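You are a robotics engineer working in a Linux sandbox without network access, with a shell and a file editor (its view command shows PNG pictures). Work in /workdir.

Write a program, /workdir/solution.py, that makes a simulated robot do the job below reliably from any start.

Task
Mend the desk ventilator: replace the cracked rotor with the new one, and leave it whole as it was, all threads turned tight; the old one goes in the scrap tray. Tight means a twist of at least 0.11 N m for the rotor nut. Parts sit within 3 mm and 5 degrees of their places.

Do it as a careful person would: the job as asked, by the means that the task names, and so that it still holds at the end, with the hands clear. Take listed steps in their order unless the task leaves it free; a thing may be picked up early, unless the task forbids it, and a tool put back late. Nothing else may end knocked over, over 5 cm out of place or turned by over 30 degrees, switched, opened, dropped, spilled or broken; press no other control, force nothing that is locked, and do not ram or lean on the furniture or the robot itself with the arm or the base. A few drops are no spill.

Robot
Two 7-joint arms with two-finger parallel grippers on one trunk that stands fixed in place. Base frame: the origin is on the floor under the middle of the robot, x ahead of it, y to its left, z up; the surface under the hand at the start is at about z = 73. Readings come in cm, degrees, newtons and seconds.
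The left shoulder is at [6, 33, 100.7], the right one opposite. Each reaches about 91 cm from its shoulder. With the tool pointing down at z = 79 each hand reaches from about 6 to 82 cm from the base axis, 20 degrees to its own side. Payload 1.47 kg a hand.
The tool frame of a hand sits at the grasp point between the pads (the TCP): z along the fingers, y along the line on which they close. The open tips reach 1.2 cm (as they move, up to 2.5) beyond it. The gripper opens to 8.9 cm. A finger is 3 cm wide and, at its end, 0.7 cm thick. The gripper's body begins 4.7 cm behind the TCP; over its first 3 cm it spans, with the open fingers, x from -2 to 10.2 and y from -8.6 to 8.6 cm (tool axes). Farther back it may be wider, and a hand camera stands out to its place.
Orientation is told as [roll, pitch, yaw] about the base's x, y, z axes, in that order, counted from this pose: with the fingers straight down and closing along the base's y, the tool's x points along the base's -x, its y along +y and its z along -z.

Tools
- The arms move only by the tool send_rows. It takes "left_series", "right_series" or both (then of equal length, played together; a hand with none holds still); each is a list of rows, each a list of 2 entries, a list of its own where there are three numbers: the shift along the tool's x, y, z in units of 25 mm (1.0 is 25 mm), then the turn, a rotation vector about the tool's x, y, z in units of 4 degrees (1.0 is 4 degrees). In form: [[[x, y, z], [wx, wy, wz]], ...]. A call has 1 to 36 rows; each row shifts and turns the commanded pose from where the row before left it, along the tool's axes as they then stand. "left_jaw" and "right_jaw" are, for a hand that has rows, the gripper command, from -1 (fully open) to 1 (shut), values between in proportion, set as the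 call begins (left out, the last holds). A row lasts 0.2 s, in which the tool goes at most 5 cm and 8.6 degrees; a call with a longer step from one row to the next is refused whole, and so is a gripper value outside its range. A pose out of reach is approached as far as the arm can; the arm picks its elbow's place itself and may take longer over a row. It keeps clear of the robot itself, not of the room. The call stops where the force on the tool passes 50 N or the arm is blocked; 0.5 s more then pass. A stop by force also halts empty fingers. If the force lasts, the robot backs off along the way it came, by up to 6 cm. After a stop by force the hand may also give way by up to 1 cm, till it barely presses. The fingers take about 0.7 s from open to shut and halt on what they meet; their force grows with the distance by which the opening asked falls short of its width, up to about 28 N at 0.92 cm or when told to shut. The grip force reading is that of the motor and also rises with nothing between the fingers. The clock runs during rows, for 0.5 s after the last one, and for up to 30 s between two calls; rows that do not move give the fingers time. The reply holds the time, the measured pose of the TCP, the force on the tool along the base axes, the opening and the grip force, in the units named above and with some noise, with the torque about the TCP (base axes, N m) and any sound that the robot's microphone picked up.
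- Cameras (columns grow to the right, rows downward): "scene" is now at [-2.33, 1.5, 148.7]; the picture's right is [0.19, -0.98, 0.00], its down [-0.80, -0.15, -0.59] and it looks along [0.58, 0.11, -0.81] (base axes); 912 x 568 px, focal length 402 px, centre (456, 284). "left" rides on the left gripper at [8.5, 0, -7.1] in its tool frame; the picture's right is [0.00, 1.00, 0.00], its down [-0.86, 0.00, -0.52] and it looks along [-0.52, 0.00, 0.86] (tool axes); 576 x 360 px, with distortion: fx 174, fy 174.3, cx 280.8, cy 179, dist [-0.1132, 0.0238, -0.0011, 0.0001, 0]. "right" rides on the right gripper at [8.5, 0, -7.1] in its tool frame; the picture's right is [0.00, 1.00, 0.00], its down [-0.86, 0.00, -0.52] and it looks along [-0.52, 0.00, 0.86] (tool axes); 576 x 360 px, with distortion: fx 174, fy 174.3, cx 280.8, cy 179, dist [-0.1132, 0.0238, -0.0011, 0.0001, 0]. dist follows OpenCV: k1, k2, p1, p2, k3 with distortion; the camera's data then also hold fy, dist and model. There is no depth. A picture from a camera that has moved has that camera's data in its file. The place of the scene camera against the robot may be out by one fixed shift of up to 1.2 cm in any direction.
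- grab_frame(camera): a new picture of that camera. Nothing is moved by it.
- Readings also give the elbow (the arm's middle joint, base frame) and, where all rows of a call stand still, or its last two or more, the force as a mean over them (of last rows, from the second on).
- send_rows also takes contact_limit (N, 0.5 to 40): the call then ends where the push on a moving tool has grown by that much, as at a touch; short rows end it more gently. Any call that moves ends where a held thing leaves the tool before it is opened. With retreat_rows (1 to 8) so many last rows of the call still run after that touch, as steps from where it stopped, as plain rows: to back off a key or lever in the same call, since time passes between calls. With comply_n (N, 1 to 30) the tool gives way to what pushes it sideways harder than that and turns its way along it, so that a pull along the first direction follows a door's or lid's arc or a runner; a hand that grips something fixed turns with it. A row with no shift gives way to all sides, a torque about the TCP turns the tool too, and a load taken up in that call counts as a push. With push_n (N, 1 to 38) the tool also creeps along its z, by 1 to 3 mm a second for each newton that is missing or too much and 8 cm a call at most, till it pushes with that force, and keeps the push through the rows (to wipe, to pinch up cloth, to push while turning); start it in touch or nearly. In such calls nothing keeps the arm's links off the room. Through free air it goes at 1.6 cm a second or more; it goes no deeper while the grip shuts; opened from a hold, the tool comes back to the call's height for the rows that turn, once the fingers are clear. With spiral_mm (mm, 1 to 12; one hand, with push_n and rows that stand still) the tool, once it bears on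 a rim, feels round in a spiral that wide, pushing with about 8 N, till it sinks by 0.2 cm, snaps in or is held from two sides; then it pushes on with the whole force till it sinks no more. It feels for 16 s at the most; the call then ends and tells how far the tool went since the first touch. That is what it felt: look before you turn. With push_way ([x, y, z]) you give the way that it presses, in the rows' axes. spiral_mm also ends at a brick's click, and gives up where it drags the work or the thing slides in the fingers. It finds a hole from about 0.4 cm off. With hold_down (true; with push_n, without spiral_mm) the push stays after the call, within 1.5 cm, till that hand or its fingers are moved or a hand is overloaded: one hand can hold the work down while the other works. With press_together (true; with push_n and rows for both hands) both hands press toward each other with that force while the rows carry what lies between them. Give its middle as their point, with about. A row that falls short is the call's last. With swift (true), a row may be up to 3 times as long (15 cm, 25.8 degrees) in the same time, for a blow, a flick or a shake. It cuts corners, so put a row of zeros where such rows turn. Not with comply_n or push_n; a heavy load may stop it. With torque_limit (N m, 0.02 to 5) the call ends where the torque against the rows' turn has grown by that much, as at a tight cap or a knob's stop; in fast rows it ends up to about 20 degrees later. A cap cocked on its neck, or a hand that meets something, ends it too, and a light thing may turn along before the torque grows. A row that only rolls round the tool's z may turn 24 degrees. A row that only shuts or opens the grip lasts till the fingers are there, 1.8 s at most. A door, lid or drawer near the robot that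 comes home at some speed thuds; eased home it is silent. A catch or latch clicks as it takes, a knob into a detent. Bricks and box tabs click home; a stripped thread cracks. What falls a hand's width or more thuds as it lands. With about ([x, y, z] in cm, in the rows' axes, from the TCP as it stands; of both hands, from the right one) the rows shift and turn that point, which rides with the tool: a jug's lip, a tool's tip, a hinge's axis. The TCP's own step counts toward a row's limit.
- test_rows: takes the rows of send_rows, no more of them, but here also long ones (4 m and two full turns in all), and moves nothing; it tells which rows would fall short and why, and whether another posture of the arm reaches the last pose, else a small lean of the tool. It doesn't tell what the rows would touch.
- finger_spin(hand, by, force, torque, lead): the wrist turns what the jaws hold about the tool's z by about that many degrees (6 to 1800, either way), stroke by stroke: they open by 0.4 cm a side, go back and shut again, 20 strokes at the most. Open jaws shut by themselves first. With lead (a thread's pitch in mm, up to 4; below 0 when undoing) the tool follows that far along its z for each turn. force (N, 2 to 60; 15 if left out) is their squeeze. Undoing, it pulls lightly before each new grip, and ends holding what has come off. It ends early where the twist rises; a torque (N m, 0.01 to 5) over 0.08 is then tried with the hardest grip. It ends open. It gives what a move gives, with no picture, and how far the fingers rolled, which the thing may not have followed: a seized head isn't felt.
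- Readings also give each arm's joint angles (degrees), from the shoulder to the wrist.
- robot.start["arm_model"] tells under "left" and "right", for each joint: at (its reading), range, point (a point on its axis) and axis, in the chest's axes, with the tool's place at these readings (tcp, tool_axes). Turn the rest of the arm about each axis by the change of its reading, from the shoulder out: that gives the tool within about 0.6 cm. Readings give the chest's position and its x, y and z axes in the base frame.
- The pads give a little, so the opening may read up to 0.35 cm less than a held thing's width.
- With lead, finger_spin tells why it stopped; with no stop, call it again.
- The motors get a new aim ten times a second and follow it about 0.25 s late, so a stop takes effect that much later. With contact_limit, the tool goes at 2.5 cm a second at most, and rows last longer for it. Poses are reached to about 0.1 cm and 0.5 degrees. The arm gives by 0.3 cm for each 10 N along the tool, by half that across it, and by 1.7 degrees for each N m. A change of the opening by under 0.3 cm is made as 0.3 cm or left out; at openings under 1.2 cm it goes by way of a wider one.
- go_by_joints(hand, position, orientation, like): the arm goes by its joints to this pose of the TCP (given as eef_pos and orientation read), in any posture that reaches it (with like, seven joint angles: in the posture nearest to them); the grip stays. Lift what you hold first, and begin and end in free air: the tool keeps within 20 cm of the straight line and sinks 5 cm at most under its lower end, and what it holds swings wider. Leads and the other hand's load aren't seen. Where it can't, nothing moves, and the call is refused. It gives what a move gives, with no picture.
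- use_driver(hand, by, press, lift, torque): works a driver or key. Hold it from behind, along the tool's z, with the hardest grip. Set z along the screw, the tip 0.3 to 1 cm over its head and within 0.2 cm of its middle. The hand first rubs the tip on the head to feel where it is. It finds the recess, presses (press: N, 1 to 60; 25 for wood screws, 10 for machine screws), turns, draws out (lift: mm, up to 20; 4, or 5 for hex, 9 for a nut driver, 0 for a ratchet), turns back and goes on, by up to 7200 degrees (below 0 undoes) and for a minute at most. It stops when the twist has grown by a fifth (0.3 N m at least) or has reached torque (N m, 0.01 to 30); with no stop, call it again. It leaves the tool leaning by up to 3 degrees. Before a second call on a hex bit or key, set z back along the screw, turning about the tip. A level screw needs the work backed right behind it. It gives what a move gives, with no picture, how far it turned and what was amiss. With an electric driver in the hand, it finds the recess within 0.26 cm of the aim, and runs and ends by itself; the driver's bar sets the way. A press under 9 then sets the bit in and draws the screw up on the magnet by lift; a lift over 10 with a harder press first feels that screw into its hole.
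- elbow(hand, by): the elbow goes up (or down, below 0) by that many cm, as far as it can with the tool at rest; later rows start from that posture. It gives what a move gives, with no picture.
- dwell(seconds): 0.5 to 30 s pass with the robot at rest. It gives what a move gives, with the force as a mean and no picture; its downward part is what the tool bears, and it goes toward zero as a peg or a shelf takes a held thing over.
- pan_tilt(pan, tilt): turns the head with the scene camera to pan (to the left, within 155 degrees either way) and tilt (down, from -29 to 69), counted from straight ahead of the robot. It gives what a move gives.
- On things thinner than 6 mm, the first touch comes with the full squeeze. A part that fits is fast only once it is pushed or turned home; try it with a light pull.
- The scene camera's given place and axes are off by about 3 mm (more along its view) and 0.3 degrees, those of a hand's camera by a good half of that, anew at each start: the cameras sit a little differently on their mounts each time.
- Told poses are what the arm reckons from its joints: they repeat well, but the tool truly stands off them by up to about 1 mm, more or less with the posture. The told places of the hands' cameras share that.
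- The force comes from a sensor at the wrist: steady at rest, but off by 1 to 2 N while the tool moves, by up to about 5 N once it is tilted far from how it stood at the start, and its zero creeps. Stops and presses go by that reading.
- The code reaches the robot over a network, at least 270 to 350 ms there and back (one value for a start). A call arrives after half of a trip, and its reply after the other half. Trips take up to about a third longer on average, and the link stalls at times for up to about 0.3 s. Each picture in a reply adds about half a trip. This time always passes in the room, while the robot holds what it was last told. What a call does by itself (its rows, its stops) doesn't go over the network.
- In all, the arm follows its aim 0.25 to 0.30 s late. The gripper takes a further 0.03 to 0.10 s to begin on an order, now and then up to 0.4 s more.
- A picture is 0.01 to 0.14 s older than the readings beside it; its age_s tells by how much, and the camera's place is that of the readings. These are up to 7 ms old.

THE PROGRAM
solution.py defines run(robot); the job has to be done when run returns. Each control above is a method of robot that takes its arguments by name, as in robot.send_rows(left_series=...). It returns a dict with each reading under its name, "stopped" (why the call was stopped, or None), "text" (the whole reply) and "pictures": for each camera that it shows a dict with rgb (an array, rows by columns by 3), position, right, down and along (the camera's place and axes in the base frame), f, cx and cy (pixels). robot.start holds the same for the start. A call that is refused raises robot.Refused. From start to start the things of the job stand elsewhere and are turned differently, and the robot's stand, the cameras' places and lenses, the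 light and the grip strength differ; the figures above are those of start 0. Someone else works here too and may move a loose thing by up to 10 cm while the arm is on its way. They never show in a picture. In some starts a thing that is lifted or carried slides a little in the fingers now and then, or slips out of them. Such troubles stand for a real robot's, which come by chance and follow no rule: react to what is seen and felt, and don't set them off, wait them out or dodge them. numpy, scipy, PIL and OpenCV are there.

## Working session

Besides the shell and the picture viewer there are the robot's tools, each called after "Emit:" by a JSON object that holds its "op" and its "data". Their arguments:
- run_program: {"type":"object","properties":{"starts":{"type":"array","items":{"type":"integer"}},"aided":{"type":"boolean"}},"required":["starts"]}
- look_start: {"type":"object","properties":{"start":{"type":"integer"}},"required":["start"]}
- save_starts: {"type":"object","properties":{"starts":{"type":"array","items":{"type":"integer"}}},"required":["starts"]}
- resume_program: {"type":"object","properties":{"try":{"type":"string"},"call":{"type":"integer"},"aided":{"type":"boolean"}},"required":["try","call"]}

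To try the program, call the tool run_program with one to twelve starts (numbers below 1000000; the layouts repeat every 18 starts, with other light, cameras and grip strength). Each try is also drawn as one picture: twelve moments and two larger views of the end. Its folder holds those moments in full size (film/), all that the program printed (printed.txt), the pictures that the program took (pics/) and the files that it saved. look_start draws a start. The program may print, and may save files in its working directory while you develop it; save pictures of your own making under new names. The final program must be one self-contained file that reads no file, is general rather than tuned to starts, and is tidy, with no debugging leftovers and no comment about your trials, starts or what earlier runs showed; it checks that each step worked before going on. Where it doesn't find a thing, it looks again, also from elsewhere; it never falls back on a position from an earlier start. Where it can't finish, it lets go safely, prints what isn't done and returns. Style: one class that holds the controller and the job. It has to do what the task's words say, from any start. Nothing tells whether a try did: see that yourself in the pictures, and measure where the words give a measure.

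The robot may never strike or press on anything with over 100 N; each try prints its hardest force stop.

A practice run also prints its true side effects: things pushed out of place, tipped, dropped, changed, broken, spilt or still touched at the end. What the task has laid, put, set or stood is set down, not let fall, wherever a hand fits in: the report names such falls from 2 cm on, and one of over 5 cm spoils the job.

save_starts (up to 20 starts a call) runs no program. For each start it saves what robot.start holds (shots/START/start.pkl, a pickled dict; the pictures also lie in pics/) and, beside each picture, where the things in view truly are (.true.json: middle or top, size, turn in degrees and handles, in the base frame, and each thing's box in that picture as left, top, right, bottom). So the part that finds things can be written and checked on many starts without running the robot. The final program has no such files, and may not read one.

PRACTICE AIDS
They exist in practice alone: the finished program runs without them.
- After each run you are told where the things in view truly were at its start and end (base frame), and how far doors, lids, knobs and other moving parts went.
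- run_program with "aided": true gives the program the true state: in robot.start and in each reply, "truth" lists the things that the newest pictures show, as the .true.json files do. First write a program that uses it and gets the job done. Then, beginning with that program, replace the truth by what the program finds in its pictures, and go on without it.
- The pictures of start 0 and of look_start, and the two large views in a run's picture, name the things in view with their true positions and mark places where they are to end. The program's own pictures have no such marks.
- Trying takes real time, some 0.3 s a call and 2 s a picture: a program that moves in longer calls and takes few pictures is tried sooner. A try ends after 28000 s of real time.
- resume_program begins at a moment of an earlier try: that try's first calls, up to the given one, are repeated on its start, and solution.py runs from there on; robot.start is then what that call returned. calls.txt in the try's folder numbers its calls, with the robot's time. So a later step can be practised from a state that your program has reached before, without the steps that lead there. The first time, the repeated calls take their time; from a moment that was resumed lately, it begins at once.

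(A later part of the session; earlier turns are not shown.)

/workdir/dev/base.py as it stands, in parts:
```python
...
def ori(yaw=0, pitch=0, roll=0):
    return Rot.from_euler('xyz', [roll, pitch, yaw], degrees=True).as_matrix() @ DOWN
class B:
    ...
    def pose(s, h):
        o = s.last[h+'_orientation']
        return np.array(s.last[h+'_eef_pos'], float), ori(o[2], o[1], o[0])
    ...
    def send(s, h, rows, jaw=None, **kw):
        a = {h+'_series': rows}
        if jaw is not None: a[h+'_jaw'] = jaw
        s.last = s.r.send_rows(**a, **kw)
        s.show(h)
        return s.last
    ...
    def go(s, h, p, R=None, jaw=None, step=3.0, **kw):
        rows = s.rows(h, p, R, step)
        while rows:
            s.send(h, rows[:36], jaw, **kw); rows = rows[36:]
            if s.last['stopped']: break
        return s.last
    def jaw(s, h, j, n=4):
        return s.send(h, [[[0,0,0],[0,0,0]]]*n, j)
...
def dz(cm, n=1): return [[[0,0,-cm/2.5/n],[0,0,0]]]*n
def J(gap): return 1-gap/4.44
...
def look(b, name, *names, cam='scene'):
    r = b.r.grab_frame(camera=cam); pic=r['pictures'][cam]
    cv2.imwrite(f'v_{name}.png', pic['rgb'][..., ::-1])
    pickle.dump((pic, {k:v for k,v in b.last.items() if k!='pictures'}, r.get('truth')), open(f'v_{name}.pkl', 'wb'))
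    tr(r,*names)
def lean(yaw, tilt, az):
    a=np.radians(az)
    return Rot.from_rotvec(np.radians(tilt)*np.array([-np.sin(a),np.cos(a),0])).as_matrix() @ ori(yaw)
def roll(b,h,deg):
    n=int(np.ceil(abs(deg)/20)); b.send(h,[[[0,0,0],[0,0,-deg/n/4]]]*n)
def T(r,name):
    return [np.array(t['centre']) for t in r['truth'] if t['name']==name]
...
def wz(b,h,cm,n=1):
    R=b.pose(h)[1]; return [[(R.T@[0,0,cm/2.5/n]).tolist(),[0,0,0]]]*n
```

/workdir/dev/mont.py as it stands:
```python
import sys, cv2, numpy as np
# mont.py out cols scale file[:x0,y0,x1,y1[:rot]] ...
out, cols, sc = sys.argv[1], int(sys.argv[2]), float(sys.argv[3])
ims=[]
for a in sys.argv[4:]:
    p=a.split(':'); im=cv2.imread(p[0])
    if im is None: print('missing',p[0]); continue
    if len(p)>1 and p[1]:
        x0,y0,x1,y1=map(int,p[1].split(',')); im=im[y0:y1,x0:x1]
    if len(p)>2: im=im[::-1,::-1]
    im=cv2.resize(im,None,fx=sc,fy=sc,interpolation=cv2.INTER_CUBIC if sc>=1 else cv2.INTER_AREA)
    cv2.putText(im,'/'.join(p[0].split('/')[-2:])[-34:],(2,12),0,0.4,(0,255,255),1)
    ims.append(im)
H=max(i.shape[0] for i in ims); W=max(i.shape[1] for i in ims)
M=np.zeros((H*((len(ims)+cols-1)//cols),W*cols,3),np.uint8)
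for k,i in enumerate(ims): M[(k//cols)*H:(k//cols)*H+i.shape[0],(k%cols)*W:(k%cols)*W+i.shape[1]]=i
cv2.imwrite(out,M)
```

View /tmp/a.png

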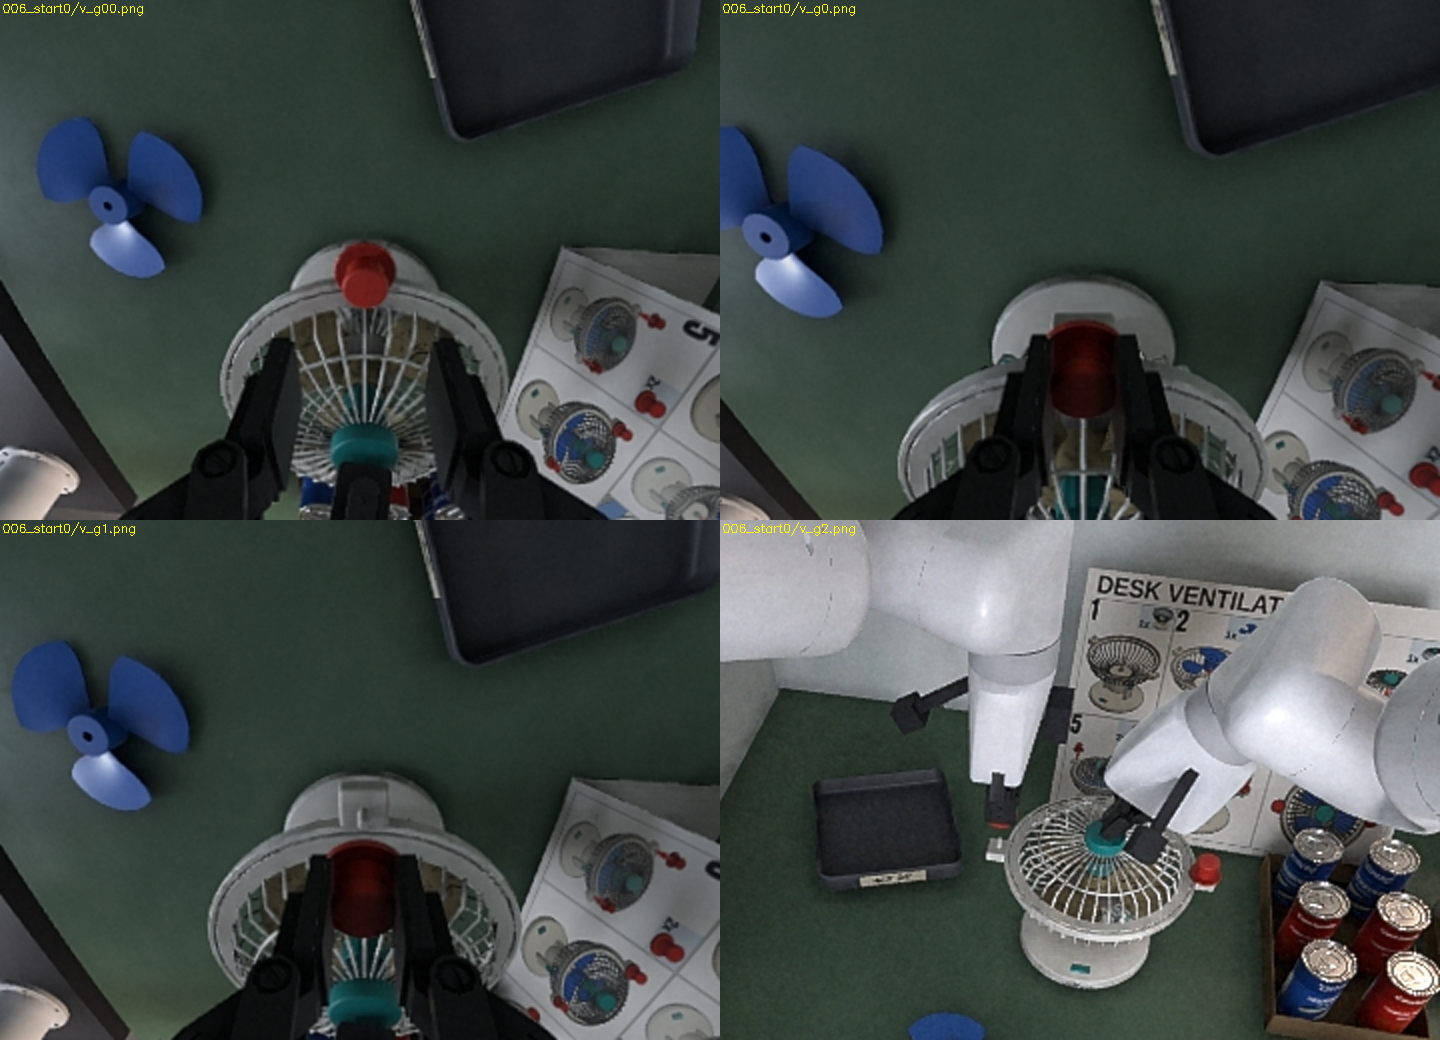

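```bash
cd /workdir; cat > dev/e5.py <<'EOF'
def setdown(b,h,p,R,gap=4.5):
    b.go(h,[p[0],p[1],max(b.pose(h)[0][2],p[2]+3)],R)
    b.go(h,[p[0],p[1],p[2]+1],R)
    b.go(h,[p[0],p[1],p[2]-0.6],R,contact_limit=3,step=0.2)
    b.jaw(h,J(gap),2)
def run(robot):
    b = B(robot)
    c = np.array([59.1,-1.9])
    b.send('right',wz(b,'right',5,3))
    b.go('right',[48,-25,102],ori(-10),jaw=J(4.5))
    roll(b,'right',-260)
    b.go('left',[59,8.8,99],ori(270))
    b.go('left',[32,25,99],ori(270))
    setdown(b,'left',[32,25,76.2],ori(270))
    b.send('left',wz(b,'left',25,8))
    look(b,'a','clip',cam='left')
    roll(b,'left',-260)
    h='left'; s=1
    R=lean(10*s,25,110*s)
    p=np.array([c[0],c[1],90.4])-R[:,2]*2.5
    b.go(h,p+[0,0,6],R,jaw=1)
    b.go(h,p+[0,0,1.0],R)
    b.go(h,p+[0,0,-0.6],R,contact_limit=3,step=0.2)
    try:
        b.send(h,[Z]*10,push_n=30,push_way=(R.T@[0,0,-1]).tolist(),hold_down=True,comply_n=2)
    except robot.Refused as e:
        print('refused',e)
        b.send(h,[Z]*10,push_n=30,push_way=(R.T@[0,0,-1]).tolist(),hold_down=True)
    b.go('right', [c[0],c[1]-10.8,96], ori(90))
    b.go('right', [c[0],c[1]-10.8,89.3], ori(90))
    b.jaw('right', 1, 2)
    b.send('right', dz(2.5,25), comply_n=2); print('       leftF', b.last['left_force'], b.last['left_eef_pos'])
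    b.send('right', dz(7,3))
    look(b,'b','clip','vent',cam='right')
    b.send('left',wz(b,'left',5,3))
    b.go('right',[33,-28,99],ori(90))
    setdown(b,'right',[33,-28,76.2],ori(90))
    b.send('right',wz(b,'right',25,8))
    b.go('left',[c[0],c[1],98],ori(10),jaw=J(6))
    b.go('left',[c[0],c[1],91.6],ori(10),contact_limit=5)
    b.jaw('left',1,2)
    look(b,'c','guard','vent',cam='left')
    b.send('left',dz(1,5)+[Z]*2)
    b.send('left',dz(7,5)+[Z]*2)
    look(b,'d','guard','vent',cam='left')
    b.go('left',[36,-10,99],ori(10))
    setdown(b,'left',[36,-10,91.6-12.5],ori(10),gap=6)
    look(b,'e','guard','vent',cam='left')
    b.send('left',wz(b,'left',18,8))
    b.go('left',[c[0],c[1],96],ori(10),jaw=J(6))
    look(b,'f','nut','crack',cam='left')
    b.go('left',[c[0],c[1],90],ori(10))
    look(b,'g','nut','crack',cam='left')
    look(b,'h','guard','nut','crack')
EOF
cat dev/base.py dev/e5.py > solution.py
```

```text
(no output)
```

Emit:
{"op": "resume_program", "data": {"try": "runs/006_start0", "call": 32, "aided": true}}

```text
start 0: the program ran to its end; ended at 179 s after 52 calls; force stops 0; side effects: none; picture: runs/007_start0/film.png
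truly, at the start (base frame, cm): new rotor middle [38.2, 9.9, 74.4], turned 17.0 degrees; front guard middle [59.0, -2.0, 87.9], turned -90.0 degrees; rotor nut middle [59.0, -2.0, 86.0], turned -90.0 degrees; guard clip middle [59.0, 8.8, 87.2], turned -90.0 degrees; guard clip middle [59.0, -12.8, 87.2], turned -90.0 degrees; cracked rotor middle [59.0, -2.6, 83.6], turned -90.0 degrees; scrap top [71.0, 25.2, 73.4], turned -70.0 degrees; herring can middle [53.7, -26.3, 77.8], turned -56.0 degrees; desk ventilator middle [59.0, -2.0, 80.1], turned -90.0 degrees
truly, at the end (base frame, cm): new rotor middle [38.2, 9.9, 74.4], turned 17.0 degrees; front guard middle [59.3, -1.9, 87.9], turned -89.0 degrees; rotor nut middle [59.3, -1.9, 86.0], turned -89.0 degrees; guard clip middle [31.9, 25.1, 74.0], turned -90.0 degrees; guard clip middle [33.0, -28.1, 74.0], turned -89.0 degrees; cracked rotor middle [59.3, -2.5, 83.6], turned -89.0 degrees; scrap top [71.0, 25.2, 73.4], turned -70.0 degrees; desk ventilator middle [59.3, -1.9, 80.1], turned -89.0 degrees; herring can middle [53.7, -26.3, 77.8], turned -56.0 degrees; tomato paste can middle [62.0, -26.3, 77.8], turned -100.0 degrees; tomato paste can middle [53.7, -34.6, 77.8], turned -73.0 degrees; card tray middle [62.0, -30.5, 74.7], turned -90.0 degrees; tomato paste can middle [62.0, -34.6, 77.8], turned -88.0 degrees; herring can middle [70.3, -26.3, 77.8], turned -140.0 degrees; herring can middle [70.3, -34.6, 77.8], turned -139.0 degrees; divider middle [64.0, -42.7, 78.2], turned -90.0 degrees
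s end (1 is at the shoulder); short by 0.9 cm and 1.0 degrees)']
t=142.8 l p=[50.3,-1.57,96.33] o=[-17.1,-4.5,4.4] F=[-0.1,-0.1,-0.1] T=[-0.01,0.0,0.06] gap=0.0 gf=20.9 J=[98,79,-110,106,91,103,175]
t=151.0 l p=[46.36,-3.87,91.84] o=[-12.5,-3.8,0.8] F=[0.0,-0.2,-0.1] T=[0.01,0.02,0.04] gap=0.0 gf=20.6 J=[105,82,-107,110,90,100,175]
t=159.1 l p=[42.17,-6.1,87.43] o=[-8.6,-3.3,-3.9] F=[-0.4,-0.2,-0.1] T=[0.01,-0.05,0.04] gap=0.0 gf=21.2 J=[112,86,-103,113,90,98,175]
t=167.3 l p=[37.37,-8.11,83.15] o=[-4.6,-2.7,-9.6] F=[0.1,-0.2,-0.1] T=[0.02,0.02,0.03] gap=0.0 gf=20.7 J=[120,90,-100,115,91,97,175]
t=171.1 l p=[36.97,-8.19,82.8] o=[-4.2,-2.6,-10.1] F=[0.1,-0.3,0.0] T=[0.03,0.02,0.02] gap=0.0 gf=20.9 J=[120,89,-99,115,90,96,175]
t=172.8 l p=[36.97,-8.19,82.79] o=[-4.2,-2.6,-10.1] F=[0.1,-0.2,0.0] T=[0.02,0.01,0.02] gap=6.0 gf=0.0 J=[120,89,-99,115,90,96,175]
     * front guard [59.3, -1.9, 87.9] -89.0 0 [85.5, 90.4]
     * guard clip [31.9, 25.1, 74.0] -90.0 0 [73.0, 75.1]
     * guard clip [33.0, -28.1, 74.0] -89.0 0 [73.0, 75.1]
     * desk ventilator [59.3, -1.9, 80.1] -89.0 0 [73.0, 87.3]
t=174.6 l p=[37.03,-8.14,84.98] o=[-4.2,-2.6,-10.1] F=[-0.1,-0.1,-0.3] T=[0.01,-0.01,0.02] gap=6.0 gf=0.0 J=[120,90,-102,114,89,99,175]
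    ["left hand out of reach, approached as far as the arm can: row 2 (row 2: the arm would meet the robot's body; short by 2.2 cm and 0.0 degrees)"]
t=175.8 l p=[37.9,-7.9,85.43] o=[-3.8,-2.4,-9.7] F=[0.0,-0.2,-0.3] T=[0.02,-0.01,0.02] gap=6.0 gf=0.1 J=[118,89,-102,113,88,99,175]
    ['left hand out of reach, approached as far as the arm can: row 1 (row 1: joint 7 at its end (1 is at the shoulder); short by 1.8 cm and 2.0 degrees)']
     * rotor nut [59.3, -1.9, 86.0] -89.0 0 [85.0, 87.0]
     * cracked rotor [59.3, -2.5, 83.6] -89.0 0 [82.2, 85.0]
t=177.5 l p=[38.8,-7.64,85.53] o=[-3.8,-2.4,-9.2] F=[-0.2,-0.4,-0.2] T=[0.04,-0.02,0.02] gap=6.0 gf=0.0 J=[116,88,-102,112,88,99,175]
    ['left hand out of reach, approached as far as the arm can: row 1 (row 1: joint 7 at its end (1 is at the shoulder); short by 1.9 cm and 2.0 degrees)']
     * rotor nut [59.3, -1.9, 86.0] -89.0 0 [85.0, 87.0]
     * cracked rotor [59.3, -2.5, 83.6] -89.0 0 [82.2, 85.0]
     * front guard [59.3, -1.9, 87.9] -89.0 0 [85.5, 90.4]
     * rotor nut [59.3, -1.9, 86.0] -89.0 0 [85.0, 87.0]
     * guard clip [31.9, 25.1, 74.0] -90.0 0 [73.0, 75.1]
     * guard clip [33.0, -28.1, 74.0] -89.0 0 [73.0, 75.1]
     * cracked rotor [59.3, -2.5, 83.6] -89.0 0 [82.2, 85.0]
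```

```bash
cd /workdir; R=$(ls -d runs/* | tail -1); echo $R; tail -1 $R/calls.txt; cut -c1-200 $R/printed.txt | sed 's/stopped in row.*asked.*/TOUCH/' | head -62; python3 dev/mont.py /tmp/a.png 3 1.7 $R/v_b.png:100,30,460,290 $R/v_c.png:100,30,460,290 $R/v_d.png:100,30,460,290 $R/v_f.png:100,30,460,290 $R/v_g.png:100,30,460,290  $R/v_h.png:340,160,700,420
```

```text
runs/007_start0
84 178.4 s grab_frame
t=52.4 r p=[58.68,-2.82,95.41] o=[24.6,-4.1,-11.1] F=[0.2,-0.9,-1.4] T=[0.21,0.01,0.02] gap=0.0 gf=22.5 J=[46,17,-23,105,34,46,-166]
t=55.2 r p=[48.04,-25.09,101.89] o=[0.1,-0.3,-9.9] F=[-0.3,-1.0,0.3] T=[0.13,-0.01,-0.01] gap=4.49 gf=0.1 J=[41,-11,-28,119,-6,71,-155]
t=58.9 r p=[48.06,-25.02,101.99] o=[-0.1,0.1,90.1] F=[0.2,-0.7,0.2] T=[0.1,0.04,0.0] gap=4.53 gf=0.0 J=[18,-10,-7,119,-1,71,102]
t=60.2 l p=[59.0,8.79,99.0] o=[-0.1,-0.1,-90.0] F=[0.1,0.0,-0.2] T=[0.01,0.03,0.01] gap=2.16 gf=27.8 J=[15,22,12,85,-5,74,118]
t=64.2 l p=[32.0,24.95,99.04] o=[0.3,0.1,-90.0] F=[0.1,0.0,0.0] T=[0.0,0.02,0.0] gap=2.16 gf=27.8 J=[10,-42,6,148,4,73,103]
t=65.2 l p=[32.01,24.95,99.01] o=[-0.2,0.0,-90.0] F=[-0.1,0.0,0.0] T=[0.0,0.01,0.01] gap=2.16 gf=27.5 J=[10,-41,6,148,4,74,103]
t=67.9 l p=[31.96,25.09,77.24] o=[0.0,0.2,-90.0] F=[-0.1,0.1,0.0] T=[-0.01,-0.02,0.01] gap=2.16 gf=28.3 J=[8,-12,11,169,5,23,104]
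t=70.3 l p=[32.0,25.07,76.11] o=[0.0,0.2,-90.0] F=[0.1,0.0,0.2] T=[0.01,0.01,0.02] gap=2.16 gf=27.7 J=[8,-9,11,169,4,20,104]
    ["TOUCH
t=71.8 l p=[32.01,25.07,76.11] o=[0.0,0.2,-90.0] F=[0.1,0.0,0.2] T=[-0.01,0.02,0.02] gap=4.53 gf=0.0 J=[8,-9,11,169,4,20,104]
t=74.3 l p=[31.99,25.11,101.06] o=[0.1,0.1,-90.0] F=[0.0,0.1,-0.4] T=[-0.02,0.02,0.01] gap=4.53 gf=0.2 J=[8,-42,7,145,4,77,102]
     * guard clip [31.9, 25.1, 74.0] -90.0 0 [73.0, 75.1]
     * guard clip [59.2, -12.7, 87.2] -90.0 0 [86.1, 88.2]
t=77.2 l p=[31.96,25.21,101.06] o=[-0.2,0.3,-126.5] F=[0.0,-0.2,-0.1] T=[0.02,-0.01,0.01] gap=4.53 gf=0.1 J=[14,-42,2,145,1,77,69]
    ['the left forearm leant on something, up to 22 N', 'stopped in row 4 (left hand): the arm was blocked (forearm on something outside); the commanded pose is now the measured one']
t=83.4 l p=[58.08,-0.0,98.57] o=[-24.2,-4.9,7.6] F=[0.0,-0.1,0.2] T=[0.01,0.03,0.08] gap=0.0 gf=19.7 J=[85,69,-102,96,92,97,175]
    ['left hand out of reach, approached as far as the arm can: row 20 (row 20: joint 7 at its end (1 is at the shoulder); short by 0.9 cm and 3.0 degrees)']
t=85.3 l p=[58.19,-0.61,96.89] o=[-24.7,-4.9,8.1] F=[0.0,0.1,0.0] T=[-0.02,0.02,0.07] gap=0.0 gf=19.8 J=[87,64,-96,97,88,89,175]
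    ['left hand out of reach, approached as far as the arm can: row 1 (row 1: joint 7 at its end (1 is at the shoulder); short by 0.7 cm and 1.0 degrees)']
t=87.1 l p=[58.2,-0.75,96.35] o=[-24.8,-4.9,8.1] F=[0.0,0.1,0.2] T=[-0.02,0.03,0.07] gap=0.0 gf=19.9 J=[87,63,-94,98,87,87,175]
    ['left hand out of reach, approached as far as the arm can: row 4 (row 4: joint 7 at its end (1 is at the shoulder); short by 0.3 cm and 1.0 degrees)']
t=90.0 l p=[58.26,-0.7,92.78] o=[-25.6,-5.5,8.5] F=[-5.5,0.5,27.0] T=[-0.16,0.18,0.04] gap=0.0 gf=19.5 J=[88,64,-91,101,90,83,172]
t=93.0 r p=[59.22,-12.77,96.05] o=[-0.2,0.0,90.1] F=[0.1,-0.7,-0.3] T=[0.1,0.02,-0.01] gap=4.53 gf=0.1 J=[23,20,-2,93,1,68,110]
t=95.5 r p=[59.07,-12.56,89.28] o=[0.3,0.1,90.1] F=[-0.3,-0.6,-0.2] T=[0.08,-0.04,0.0] gap=4.53 gf=0.0 J=[23,23,-2,99,1,58,110]
t=97.4 r p=[59.2,-12.56,89.33] o=[0.2,0.1,90.1] F=[2.9,-0.2,0.1] T=[0.1,0.03,0.01] gap=2.16 gf=27.8 J=[23,23,-2,99,1,58,110]
t=103.3 r p=[59.69,-12.39,91.75] o=[2.3,1.3,89.7] F=[-0.2,-0.7,-0.2] T=[0.1,-0.02,-0.01] gap=2.21 gf=28.2 J=[23,25,-2,92,1,66,111]
    ['heard: pop']
       leftF [-3.9, -0.5, 28.5] [58.34, -0.68, 92.78]
t=104.8 r p=[59.97,-12.21,98.67] o=[2.4,1.3,89.7] F=[0.2,-0.4,0.1] T=[0.06,0.03,-0.01] gap=2.21 gf=27.9 J=[23,23,-2,82,1,77,111]
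     * guard clip [31.9, 25.1, 74.0] -90.0 0 [73.0, 75.1]
     * guard clip [59.9, -12.4, 96.6] -90.0 3 [95.4, 97.7]
     * desk ventilator [59.3, -1.9, 80.1] -89.0 0 [73.0, 87.3]
t=106.9 l p=[58.21,-0.75,95.74] o=[-24.8,-4.7,8.6] F=[0.0,-0.3,-0.2] T=[0.01,0.01,0.07] gap=0.0 gf=20.2 J=[87,62,-93,98,87,86,175]
t=110.0 r p=[33.03,-28.07,99.13] o=[0.3,0.3,90.2] F=[0.1,-0.8,-0.1] T=[0.12,0.02,0.0] gap=2.21 gf=27.5 J=[18,-41,-6,147,-4,74,105]
t=112.2 r p=[32.92,-28.03,99.16] o=[-0.1,-0.3,90.2] F=[0.1,-0.5,0.0] T=[0.08,0.03,-0.01] gap=2.21 gf=28.3 J=[18,-42,-6,148,-4,73,104]
t=114.7 r p=[33.04,-28.14,77.12] o=[0.1,0.2,89.7] F=[0.0,-0.4,0.1] T=[0.06,0.01,0.0] gap=2.21 gf=28.1 J=[16,-11,-7,168,-4,23,103]
t=116.9 r p=[33.01,-27.99,76.34] o=[0.1,0.2,90.2] F=[-0.4,-0.8,1.1] T=[0.11,0.03,0.0] gap=2.21 gf=28.2 J=[17,-9,-7,168,-4,20,103]
    ["TOUCH
t=118.4 r p=[33.03,-27.99,76.34] o=[0.1,0.2,90.2] F=[0.1,-0.8,-0.2] T=[0.12,0.02,-0.01] gap=4.53 gf=0.0 J=[17,-9,-7,168,-4,20,103]
t=120.9 r p=[32.97,-28.06,101.32] o=[0.0,0.2,90.2] F=[-0.1,-0.4,-0.2] T=[0.07,0.01,-0.01] gap=4.53 gf=0.0 J=[15,-41,-4,144,-3,77,103]
t=122.6 l p=[58.2,-0.8,95.78] o=[-24.2,-4.7,8.4] F=[-0.2,-0.2,0.0] T=[0.01,-0.01,0.08] gap=6.0 gf=0.1 J=[87,66,-96,98,90,90,175]
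    ['left hand out of reach, approached as far as the arm can: row 1 (row 1: joint 7 at its end (1 is at the shoulder); short by 0.6 cm and 6.0 degrees)']
t=123.7 l p=[58.23,-0.76,95.69] o=[-24.2,-4.7,8.5] F=[-0.2,-0.1,0.2] T=[0.01,0.0,0.09] gap=6.0 gf=0.2 J=[86,68,-97,98,92,91,175]
    ['left hand out of reach, approached as far as the arm can: row 1 (row 1: joint 7 at its end (1 is at the shoulder); short by 1.0 cm and 6.0 degrees)']
t=125.6 l p=[58.22,-0.78,95.68] o=[-24.2,-4.6,8.4] F=[-0.2,-0.3,0.2] T=[0.03,-0.01,0.09] gap=0.0 gf=21.5 J=[86,68,-97,98,92,91,175]
     * front guard [59.3, -1.9, 87.9] -89.0 0 [85.5, 90.4]
     * guard clip [31.9, 25.1, 74.0] -90.0 0 [73.0, 75.1]
     * guard clip [33.0, -28.1, 74.0] -89.0 0 [73.0, 75.1]
     * desk ventilator [59.3, -1.9, 80.1] -89.0 0 [73.0, 87.3]
t=128.5 l p=[58.04,-0.4,96.6] o=[-24.2,-4.6,8.4] F=[-0.1,-0.2,0.0] T=[0.01,0.01,0.08] gap=0.0 gf=21.2 J=[87,67,-98,98,91,92,175]
t=130.8 l p=[57.12,2.35,102.94] o=[-24.2,-4.6,8.4] F=[-0.1,-0.4,0.0] T=[0.02,0.01,0.08] gap=0.0 gf=21.7 J=[85,67,-107,96,90,102,176]
     * front guard [59.3, -1.9, 87.9] -89.0 0 [85.5, 90.4]
     * guard clip [31.9, 25.1, 74.0] -90.0 0 [73.0, 75.1]
     * guard clip [33.0, -28.1, 74.0] -89.0 0 [73.0, 75.1]
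     * desk ventilator [59.3, -1.9, 80.1] -89.0 0 [73.0, 87.3]
t=132.4 l p=[56.29,2.09,102.74] o=[-23.2,-4.7,7.9] F=[0.2,-0.3,0.1] T=[0.03,0.06,0.05] gap=0.0 gf=21.8 J=[85,70,-110,97,92,105,175]
    ['left hand out of reach, approached as far as the arm can: row 1 (row 1: joint 7 at its end (1 is at the shoulder); short by 1.9 cm and 2.0 degrees)']
t=133.6 l p=[56.06,1.8,102.75] o=[-23.2,-4.6,7.9] F=[0.0,-0.2,-0.1] T=[0.01,0.02,0.07] gap=0.0 gf=21.7 J=[86,70,-110,97,92,105,176]
    ['left hand out of reach, approached as far as the arm can: row 1 (row 1: joint 7 at its end (1 is at the shoulder); short by 2.6 cm and 3.0 degrees)']
t=134.7 l p=[54.72,1.12,101.15] o=[-21.7,-4.5,7.2] F=[-0.2,-0.5,-0.1] T=[0.03,0.0,0.08] gap=0.0 gf=20.9 J=[89,71,-109,100,90,103,175]
    ['left hand out of reach, approached as far as the arm can: row 1 (row 1: joint 7 at its end (1 is at the shoulder); short by 0.9 cm and 1.0 degrees)']
t=142.8 l p=[50.3,-1.57,96.33] o=[-17.1,-4.5,4.4] F=[-0.1,-0.1,-0.1] T=[-0.01,0.0,0.06] gap=0.0 gf=20.9 J=[98,79,-110,106,91,103,175]
```

View /tmp/a.png

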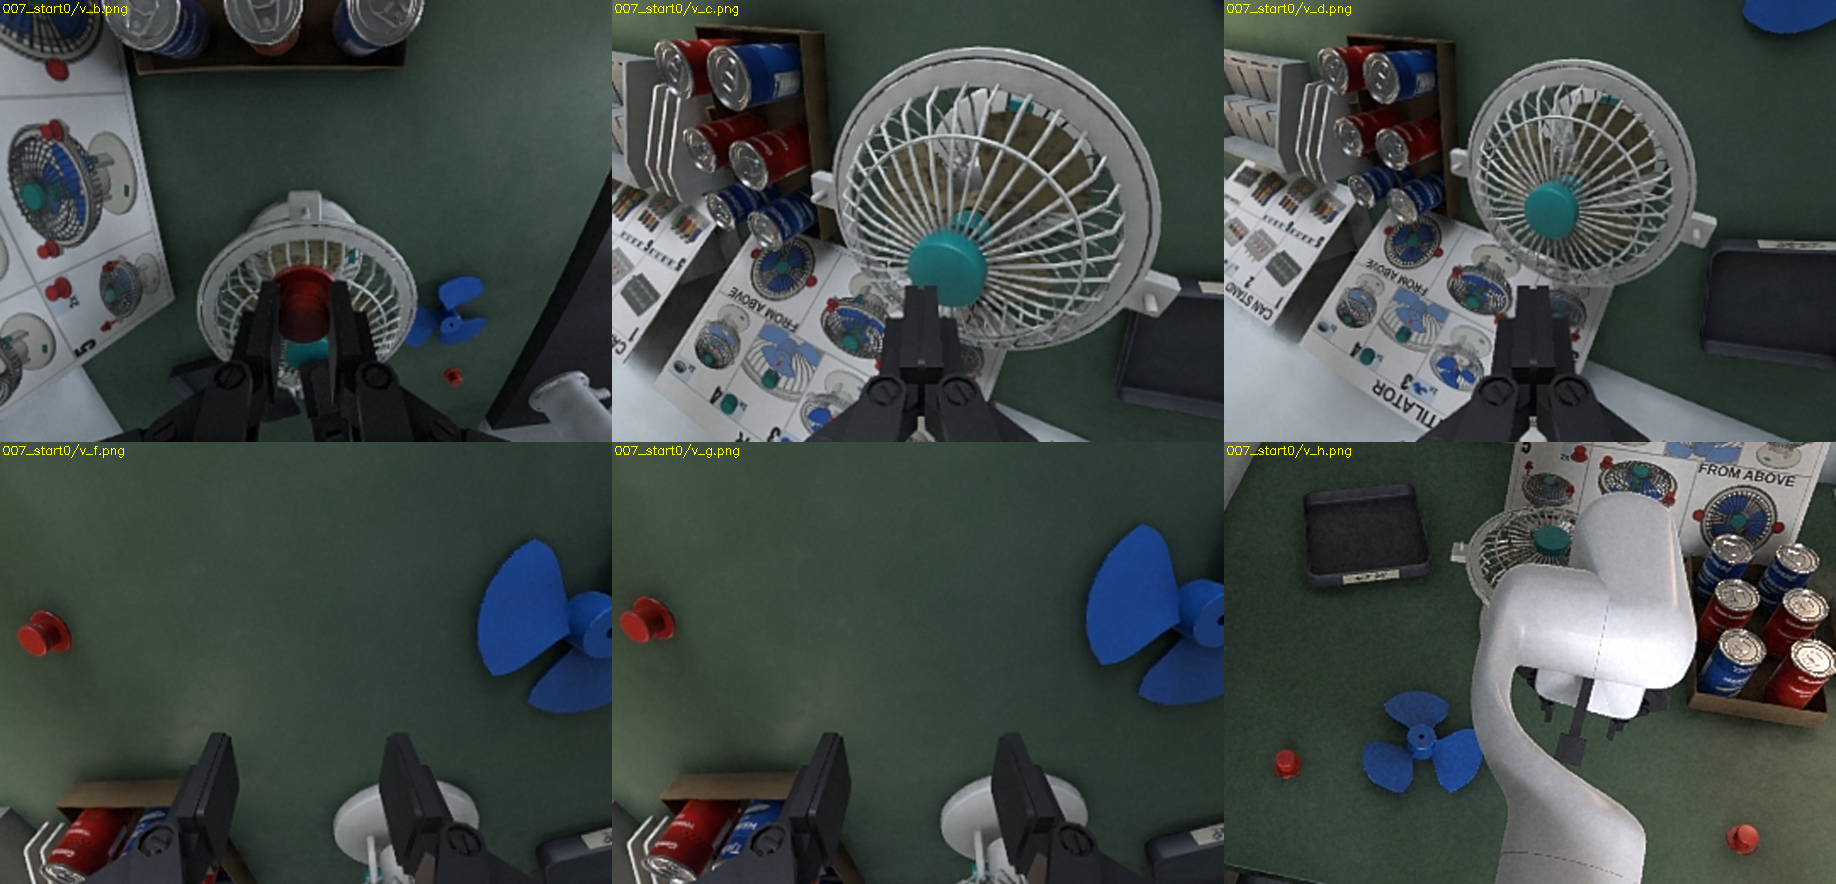

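```bash
cd /workdir; cat > dev/e6.py <<'EOF'
def run(robot):
    b = B(robot)
    for i,(p,t) in enumerate([(50,20),(100,20),(150,25),(-150,25),(-100,20),(-40,20)]):
        r=robot.pan_tilt(pan=p,tilt=t)
        look(b,f'r{i}')
EOF
cat dev/base.py dev/e6.py > solution.py
```

```text
(no output)
```

Emit:
{"op": "run_program", "data": {"starts": [0]}}

```text
start 0: the program ran to its end; ended at 18 s after 12 calls; force stops 0; side effects: none; picture: runs/008_start0/film.png
truly, at the start (base frame, cm): new rotor middle [38.2, 9.9, 74.4], turned 17.0 degrees; front guard middle [59.0, -2.0, 87.9], turned -90.0 degrees; rotor nut middle [59.0, -2.0, 86.0], turned -90.0 degrees; guard clip middle [59.0, 8.8, 87.2], turned -90.0 degrees; guard clip middle [59.0, -12.8, 87.2], turned -90.0 degrees; cracked rotor middle [59.0, -2.6, 83.6], turned -90.0 degrees; scrap top [71.0, 25.2, 73.4], turned -70.0 degrees; herring can middle [53.7, -26.3, 77.8], turned -56.0 degrees; desk ventilator middle [59.0, -2.0, 80.1], turned -90.0 degrees
truly, at the end (base frame, cm): new rotor middle [38.2, 9.9, 74.4], turned 17.0 degrees; front guard middle [59.0, -2.0, 87.9], turned -90.0 degrees; rotor nut middle [59.0, -2.0, 86.0], turned -90.0 degrees; guard clip middle [59.0, 8.8, 87.2], turned -90.0 degrees; guard clip middle [59.0, -12.8, 87.2], turned -90.0 degrees; cracked rotor middle [59.0, -2.6, 83.6], turned -90.0 degrees; scrap top [71.0, 25.2, 73.4], turned -70.0 degrees; herring can middle [53.7, -26.3, 77.8], turned -56.0 degrees; desk ventilator middle [59.0, -2.0, 80.1], turned -90.0 degrees
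```

```bash
cd /workdir; R=$(ls -d runs/* | tail -1); python3 dev/mont.py /tmp/a.png 2 0.8 $R/v_r?.png
```

```text
(no output)
```

View /tmp/a.png

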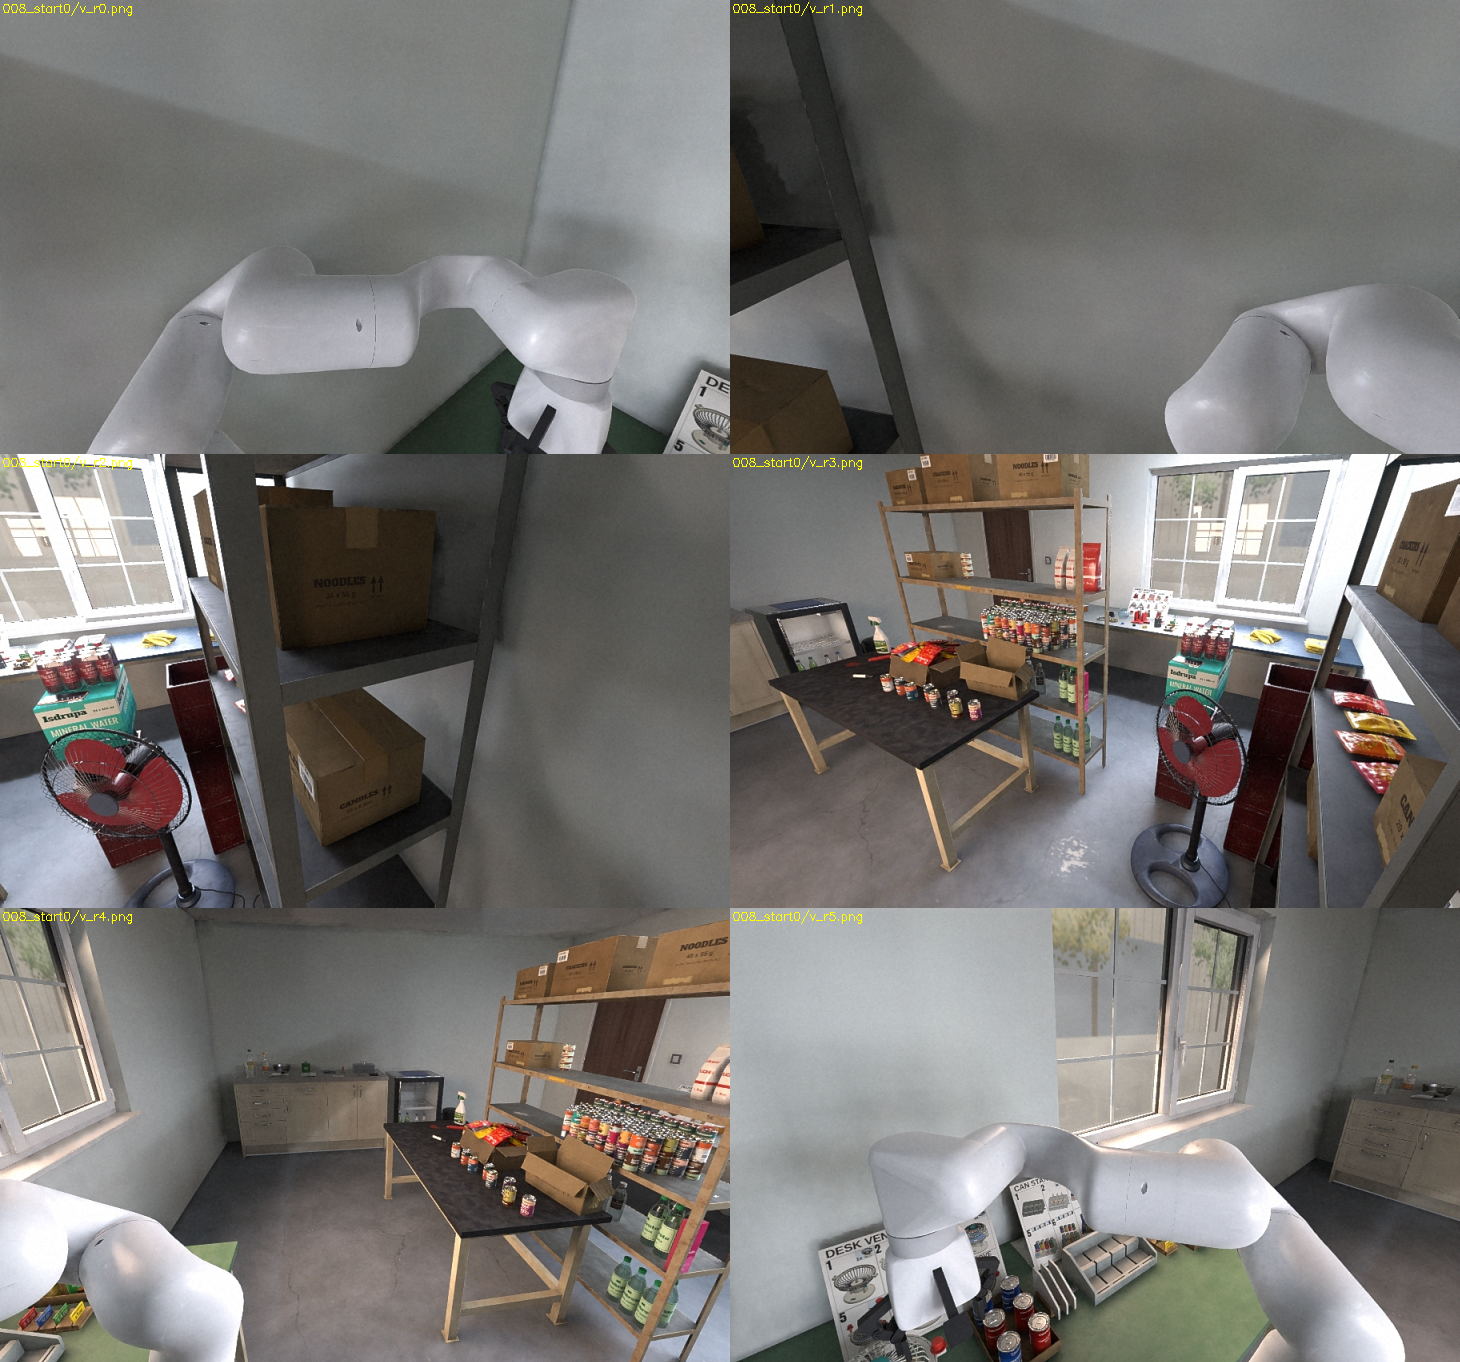

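```bash
cd /workdir; cat > dev/kin.py <<'EOF'
import pickle, numpy as np, cv2
from scipy.spatial.transform import Rotation as Rot
def load(s): return pickle.load(open(f'/workdir/shots/{s}/start.pkl','rb'))
def ray(p,u,v):
    if 'dist' in p:
        K=np.array([[p['f'],0,p['cx']],[0,p['fy'],p['cy']],[0,0,1]])
        x,y=cv2.undistortPoints(np.array([[[u,v]]],float),K,np.array(p['dist']))[0,0]
    else: x,y=(u-p['cx'])/p['f'],(v-p['cy'])/p['f']
    return x*p['right']+y*p['down']+p['along']
def onz(p,u,v,z):
    d=ray(p,u,v); return p['position']+d*(z-p['position'][2])/d[2]
def fk(m,q):
    R=np.eye(3); t=np.array([0,0,100.7]); pts=[]; axs=[]
    for a,p,d in zip(m['axis'],m['point'],np.radians(np.array(q)-m['at'])):
        a=np.array(a); p=np.array(p)
        pts.append(R@p+t); axs.append(R@a)
        Q=Rot.from_rotvec(a*d).as_matrix()
        t=t+R@(p-Q@p); R=R@Q
    return np.array(pts), np.array(axs), R@m['tcp']+t, R@np.array(m['tool_axes']).T
if __name__=='__main__':
    np.set_printoptions(precision=1,suppress=True)
    d=load(0); p=d['pictures']['scene']
    for uv in [(243,385),(300,272),(330,215),(470,155),(600,465)]: print(uv,onz(p,*uv,73))
    m=d['arm_model']['left']
    for q in [m['at'],[14,-42,2,145,1,77,69],[8,-42,7,145,4,77,102],[-29.7,71.5,100.4,87.4,-72.3,100.4,-174.8],[-22.1,103.0,131.0,102.1,-96.3,133.0,-128.5]]:
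        P,A,t,R=fk(m,q); print(q,'\n p3',P[2],'elbow',P[3],A[3],'wrist',P[4],A[5],'tcp',t)
    for s in range(18):
        d=load(s); print(s,d['left_eef_pos'],d['left_joint angles'],d['left_elbow'],d['right_eef_pos'],d['right_joint angles'],d['head pan, tilt'],d['pictures']['scene']['f'])
EOF
python3 dev/kin.py
```

```text
(243, 385) [19.5 48.3 73. ]
(300, 272) [48.  48.8 73. ]
(330, 215) [67.4 48.9 73. ]
(470, 155) [99.5 16.7 73. ]
(600, 465) [ 17.8 -20.3  73. ]
[29.47, -26.8, -0.19, 121.72, -0.08, 85.03, -150.62] 
 p3 [ -5.5  39.5 126.8] elbow [ -1.4  37.2 129.2] [ 0.5  0.9 -0. ] wrist [ 28.9  20.2 134. ] [0.5 0.9 0. ] tcp [ 35.6  16.5 109.3]
[14, -42, 2, 145, 1, 77, 69] 
 p3 [-13.   37.7 122.5] elbow [ -9.3  36.6 126. ] [0.3 1.  0. ] wrist [ 24.5  27.2 125.8] [0.3 1.  0. ] tcp [ 31.9  25.4 101.1]
[8, -42, 7, 145, 4, 77, 102] 
 p3 [-13.4  35.7 122.5] elbow [ -9.7  34.6 126. ] [0.2 1.  0.1] wrist [ 24.5  26.6 125.7] [0.2 1.  0. ] tcp [ 32.   25.3 101. ]
[-29.7, 71.5, 100.4, 87.4, -72.3, 100.4, -174.8] 
 p3 [ 30.1  46.8 110. ] elbow [ 32.4  42.1 110.9] [ 0.4 -0.  -0.9] wrist [ 54.9  16.6 119.6] [0.9 0.5 0. ] tcp [58.9 10.  95. ]
[-22.1, 103.0, 131.0, 102.1, -96.3, 133.0, -128.5] 
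 p3 [32.4 43.7 94.1] elbow [34.7 40.4 97.5] [ 0.1 -0.7 -0.7] wrist [ 49.8  17.9 119.8] [ 1.   0.3 -0. ] tcp [51.8 10.9 95. ]
0 [35.58, 16.46, 109.32] [29.5, -26.8, -0.2, 121.7, -0.1, 85.0, -150.6] [-1.42, 37.2, 129.21] [37.35, -11.78, 113.6] [54.9, -18.7, -16.4, 107.1, -5.3, 90.8, -140.9] [10.8, 54.1] 402.5
1 [35.03, 17.52, 110.72] [27.1, -28.2, 0.7, 120.5, 0.3, 87.8, -152.3] [-2.31, 37.08, 129.01] [43.61, -15.54, 105.57] [83.7, -21.1, -49.6, 115.1, -16.2, 79.4, -140.9] [1.4, 54.0] 365.3
2 [34.44, 18.58, 110.54] [24.2, -30.2, 1.9, 122.1, 0.9, 88.0, -154.2] [-3.39, 37.01, 128.69] [37.32, -11.75, 109.64] [54.4, -20.1, -16.4, 114.9, -5.6, 84.5, -140.5] [9.7, 50.1] 457.1
3 [39.51, 24.07, 105.36] [22.3, -26.0, -5.9, 127.4, -2.6, 78.4, -162.5] [-1.3, 36.61, 129.3] [43.79, -14.99, 105.22] [83.8, -19.8, -49.8, 115.0, -15.3, 78.5, -141.2] [8.0, 49.4] 470.2
4 [33.15, 20.85, 114.51] [46.8, -33.8, -14.4, 116.7, -8.0, 96.3, -146.1] [-1.31, 42.69, 127.89] [37.44, -11.56, 107.27] [55.2, -20.3, -17.3, 118.9, -6.0, 80.5, -140.0] [15.2, 49.5] 338.5
5 [41.84, 19.73, 105.62] [26.4, -18.9, -5.1, 121.2, -1.8, 77.6, -158.3] [2.21, 35.39, 130.09] [36.21, -14.91, 111.32] [60.5, -26.1, -22.0, 115.8, -9.5, 88.6, -139.3] [16.2, 52.3] 372.6
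6 [40.58, 22.27, 110.34] [49.6, -24.9, -24.8, 116.0, -10.2, 86.9, -152.5] [2.51, 40.49, 129.31] [38.4, -7.71, 107.87] [43.6, -13.2, -4.9, 112.4, -1.1, 80.7, -141.0] [20.0, 51.3] 391.0
7 [40.03, 30.29, 103.79] [46.9, -33.2, -32.8, 130.1, -17.7, 79.2, -158.0] [-0.41, 44.0, 127.6] [37.86, -9.98, 107.28] [47.7, -17.0, -10.1, 116.6, -3.0, 80.2, -141.5] [7.7, 51.3] 352.3
8 [33.86, 19.86, 111.26] [16.1, -32.2, 6.1, 122.2, 3.6, 90.0, -158.6] [-4.91, 35.59, 128.31] [36.06, -15.33, 114.35] [63.9, -26.0, -24.0, 110.1, -10.3, 93.8, -138.6] [11.1, 52.5] 405.0
9 [38.99, 24.92, 108.15] [19.4, -27.0, -4.3, 123.7, -1.9, 83.2, -164.1] [-1.99, 36.19, 129.2] [44.1, -14.15, 105.6] [83.2, -17.5, -49.4, 113.4, -13.5, 78.5, -142.1] [9.0, 47.9] 347.5
10 [40.92, 21.64, 107.42] [29.0, -22.0, -8.9, 120.8, -3.4, 80.9, -158.7] [0.99, 36.72, 129.8] [36.94, -12.74, 107.51] [56.9, -22.6, -19.2, 120.0, -7.2, 81.5, -139.8] [3.7, 52.1] 347.8
11 [42.11, 19.36, 107.54] [32.5, -18.2, -9.9, 117.4, -3.2, 80.7, -156.2] [2.89, 36.09, 130.1] [36.78, -13.48, 110.18] [58.8, -23.5, -20.5, 116.2, -8.0, 86.0, -139.6] [16.5, 50.7] 442.8
12 [34.53, 18.53, 113.77] [25.4, -28.6, 1.1, 115.7, 0.5, 92.9, -153.6] [-2.49, 36.91, 128.92] [44.53, -12.51, 103.9] [45.8, -8.6, -16.5, 114.1, -2.5, 74.2, -149.9] [16.1, 50.8] 353.6
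13 [39.65, 23.89, 108.65] [39.7, -26.8, -18.7, 121.3, -8.4, 84.4, -156.3] [0.31, 39.89, 129.09] [38.49, -7.11, 114.5] [34.6, -10.3, 3.5, 98.7, 0.6, 91.6, -142.0] [14.6, 47.7] 369.7
14 [41.14, 21.19, 106.96] [28.9, -21.2, -8.4, 120.9, -3.1, 80.1, -158.5] [1.3, 36.49, 129.91] [37.76, -10.42, 108.35] [47.3, -17.5, -9.9, 115.4, -3.0, 81.9, -141.8] [11.8, 48.3] 365.9
15 [39.62, 23.96, 107.24] [49.6, -29.1, -26.4, 123.7, -12.7, 83.1, -152.2] [1.21, 42.19, 128.59] [38.25, -8.56, 107.29] [45.8, -14.6, -7.5, 114.6, -1.9, 79.9, -141.0] [12.4, 49.6] 430.3
16 [40.04, 23.2, 104.0] [23.5, -24.7, -6.2, 128.7, -2.5, 75.7, -161.7] [-0.6, 36.52, 129.51] [44.31, -13.05, 103.7] [52.9, -9.8, -23.4, 115.1, -4.0, 74.1, -149.0] [11.6, 53.1] 343.4
17 [33.58, 20.14, 113.81] [21.2, -31.6, 2.6, 117.7, 1.3, 93.8, -156.6] [-4.31, 36.69, 128.42] [42.79, -17.64, 106.66] [83.5, -26.6, -48.6, 116.1, -19.9, 82.6, -139.4] [3.3, 50.5] 376.5
```

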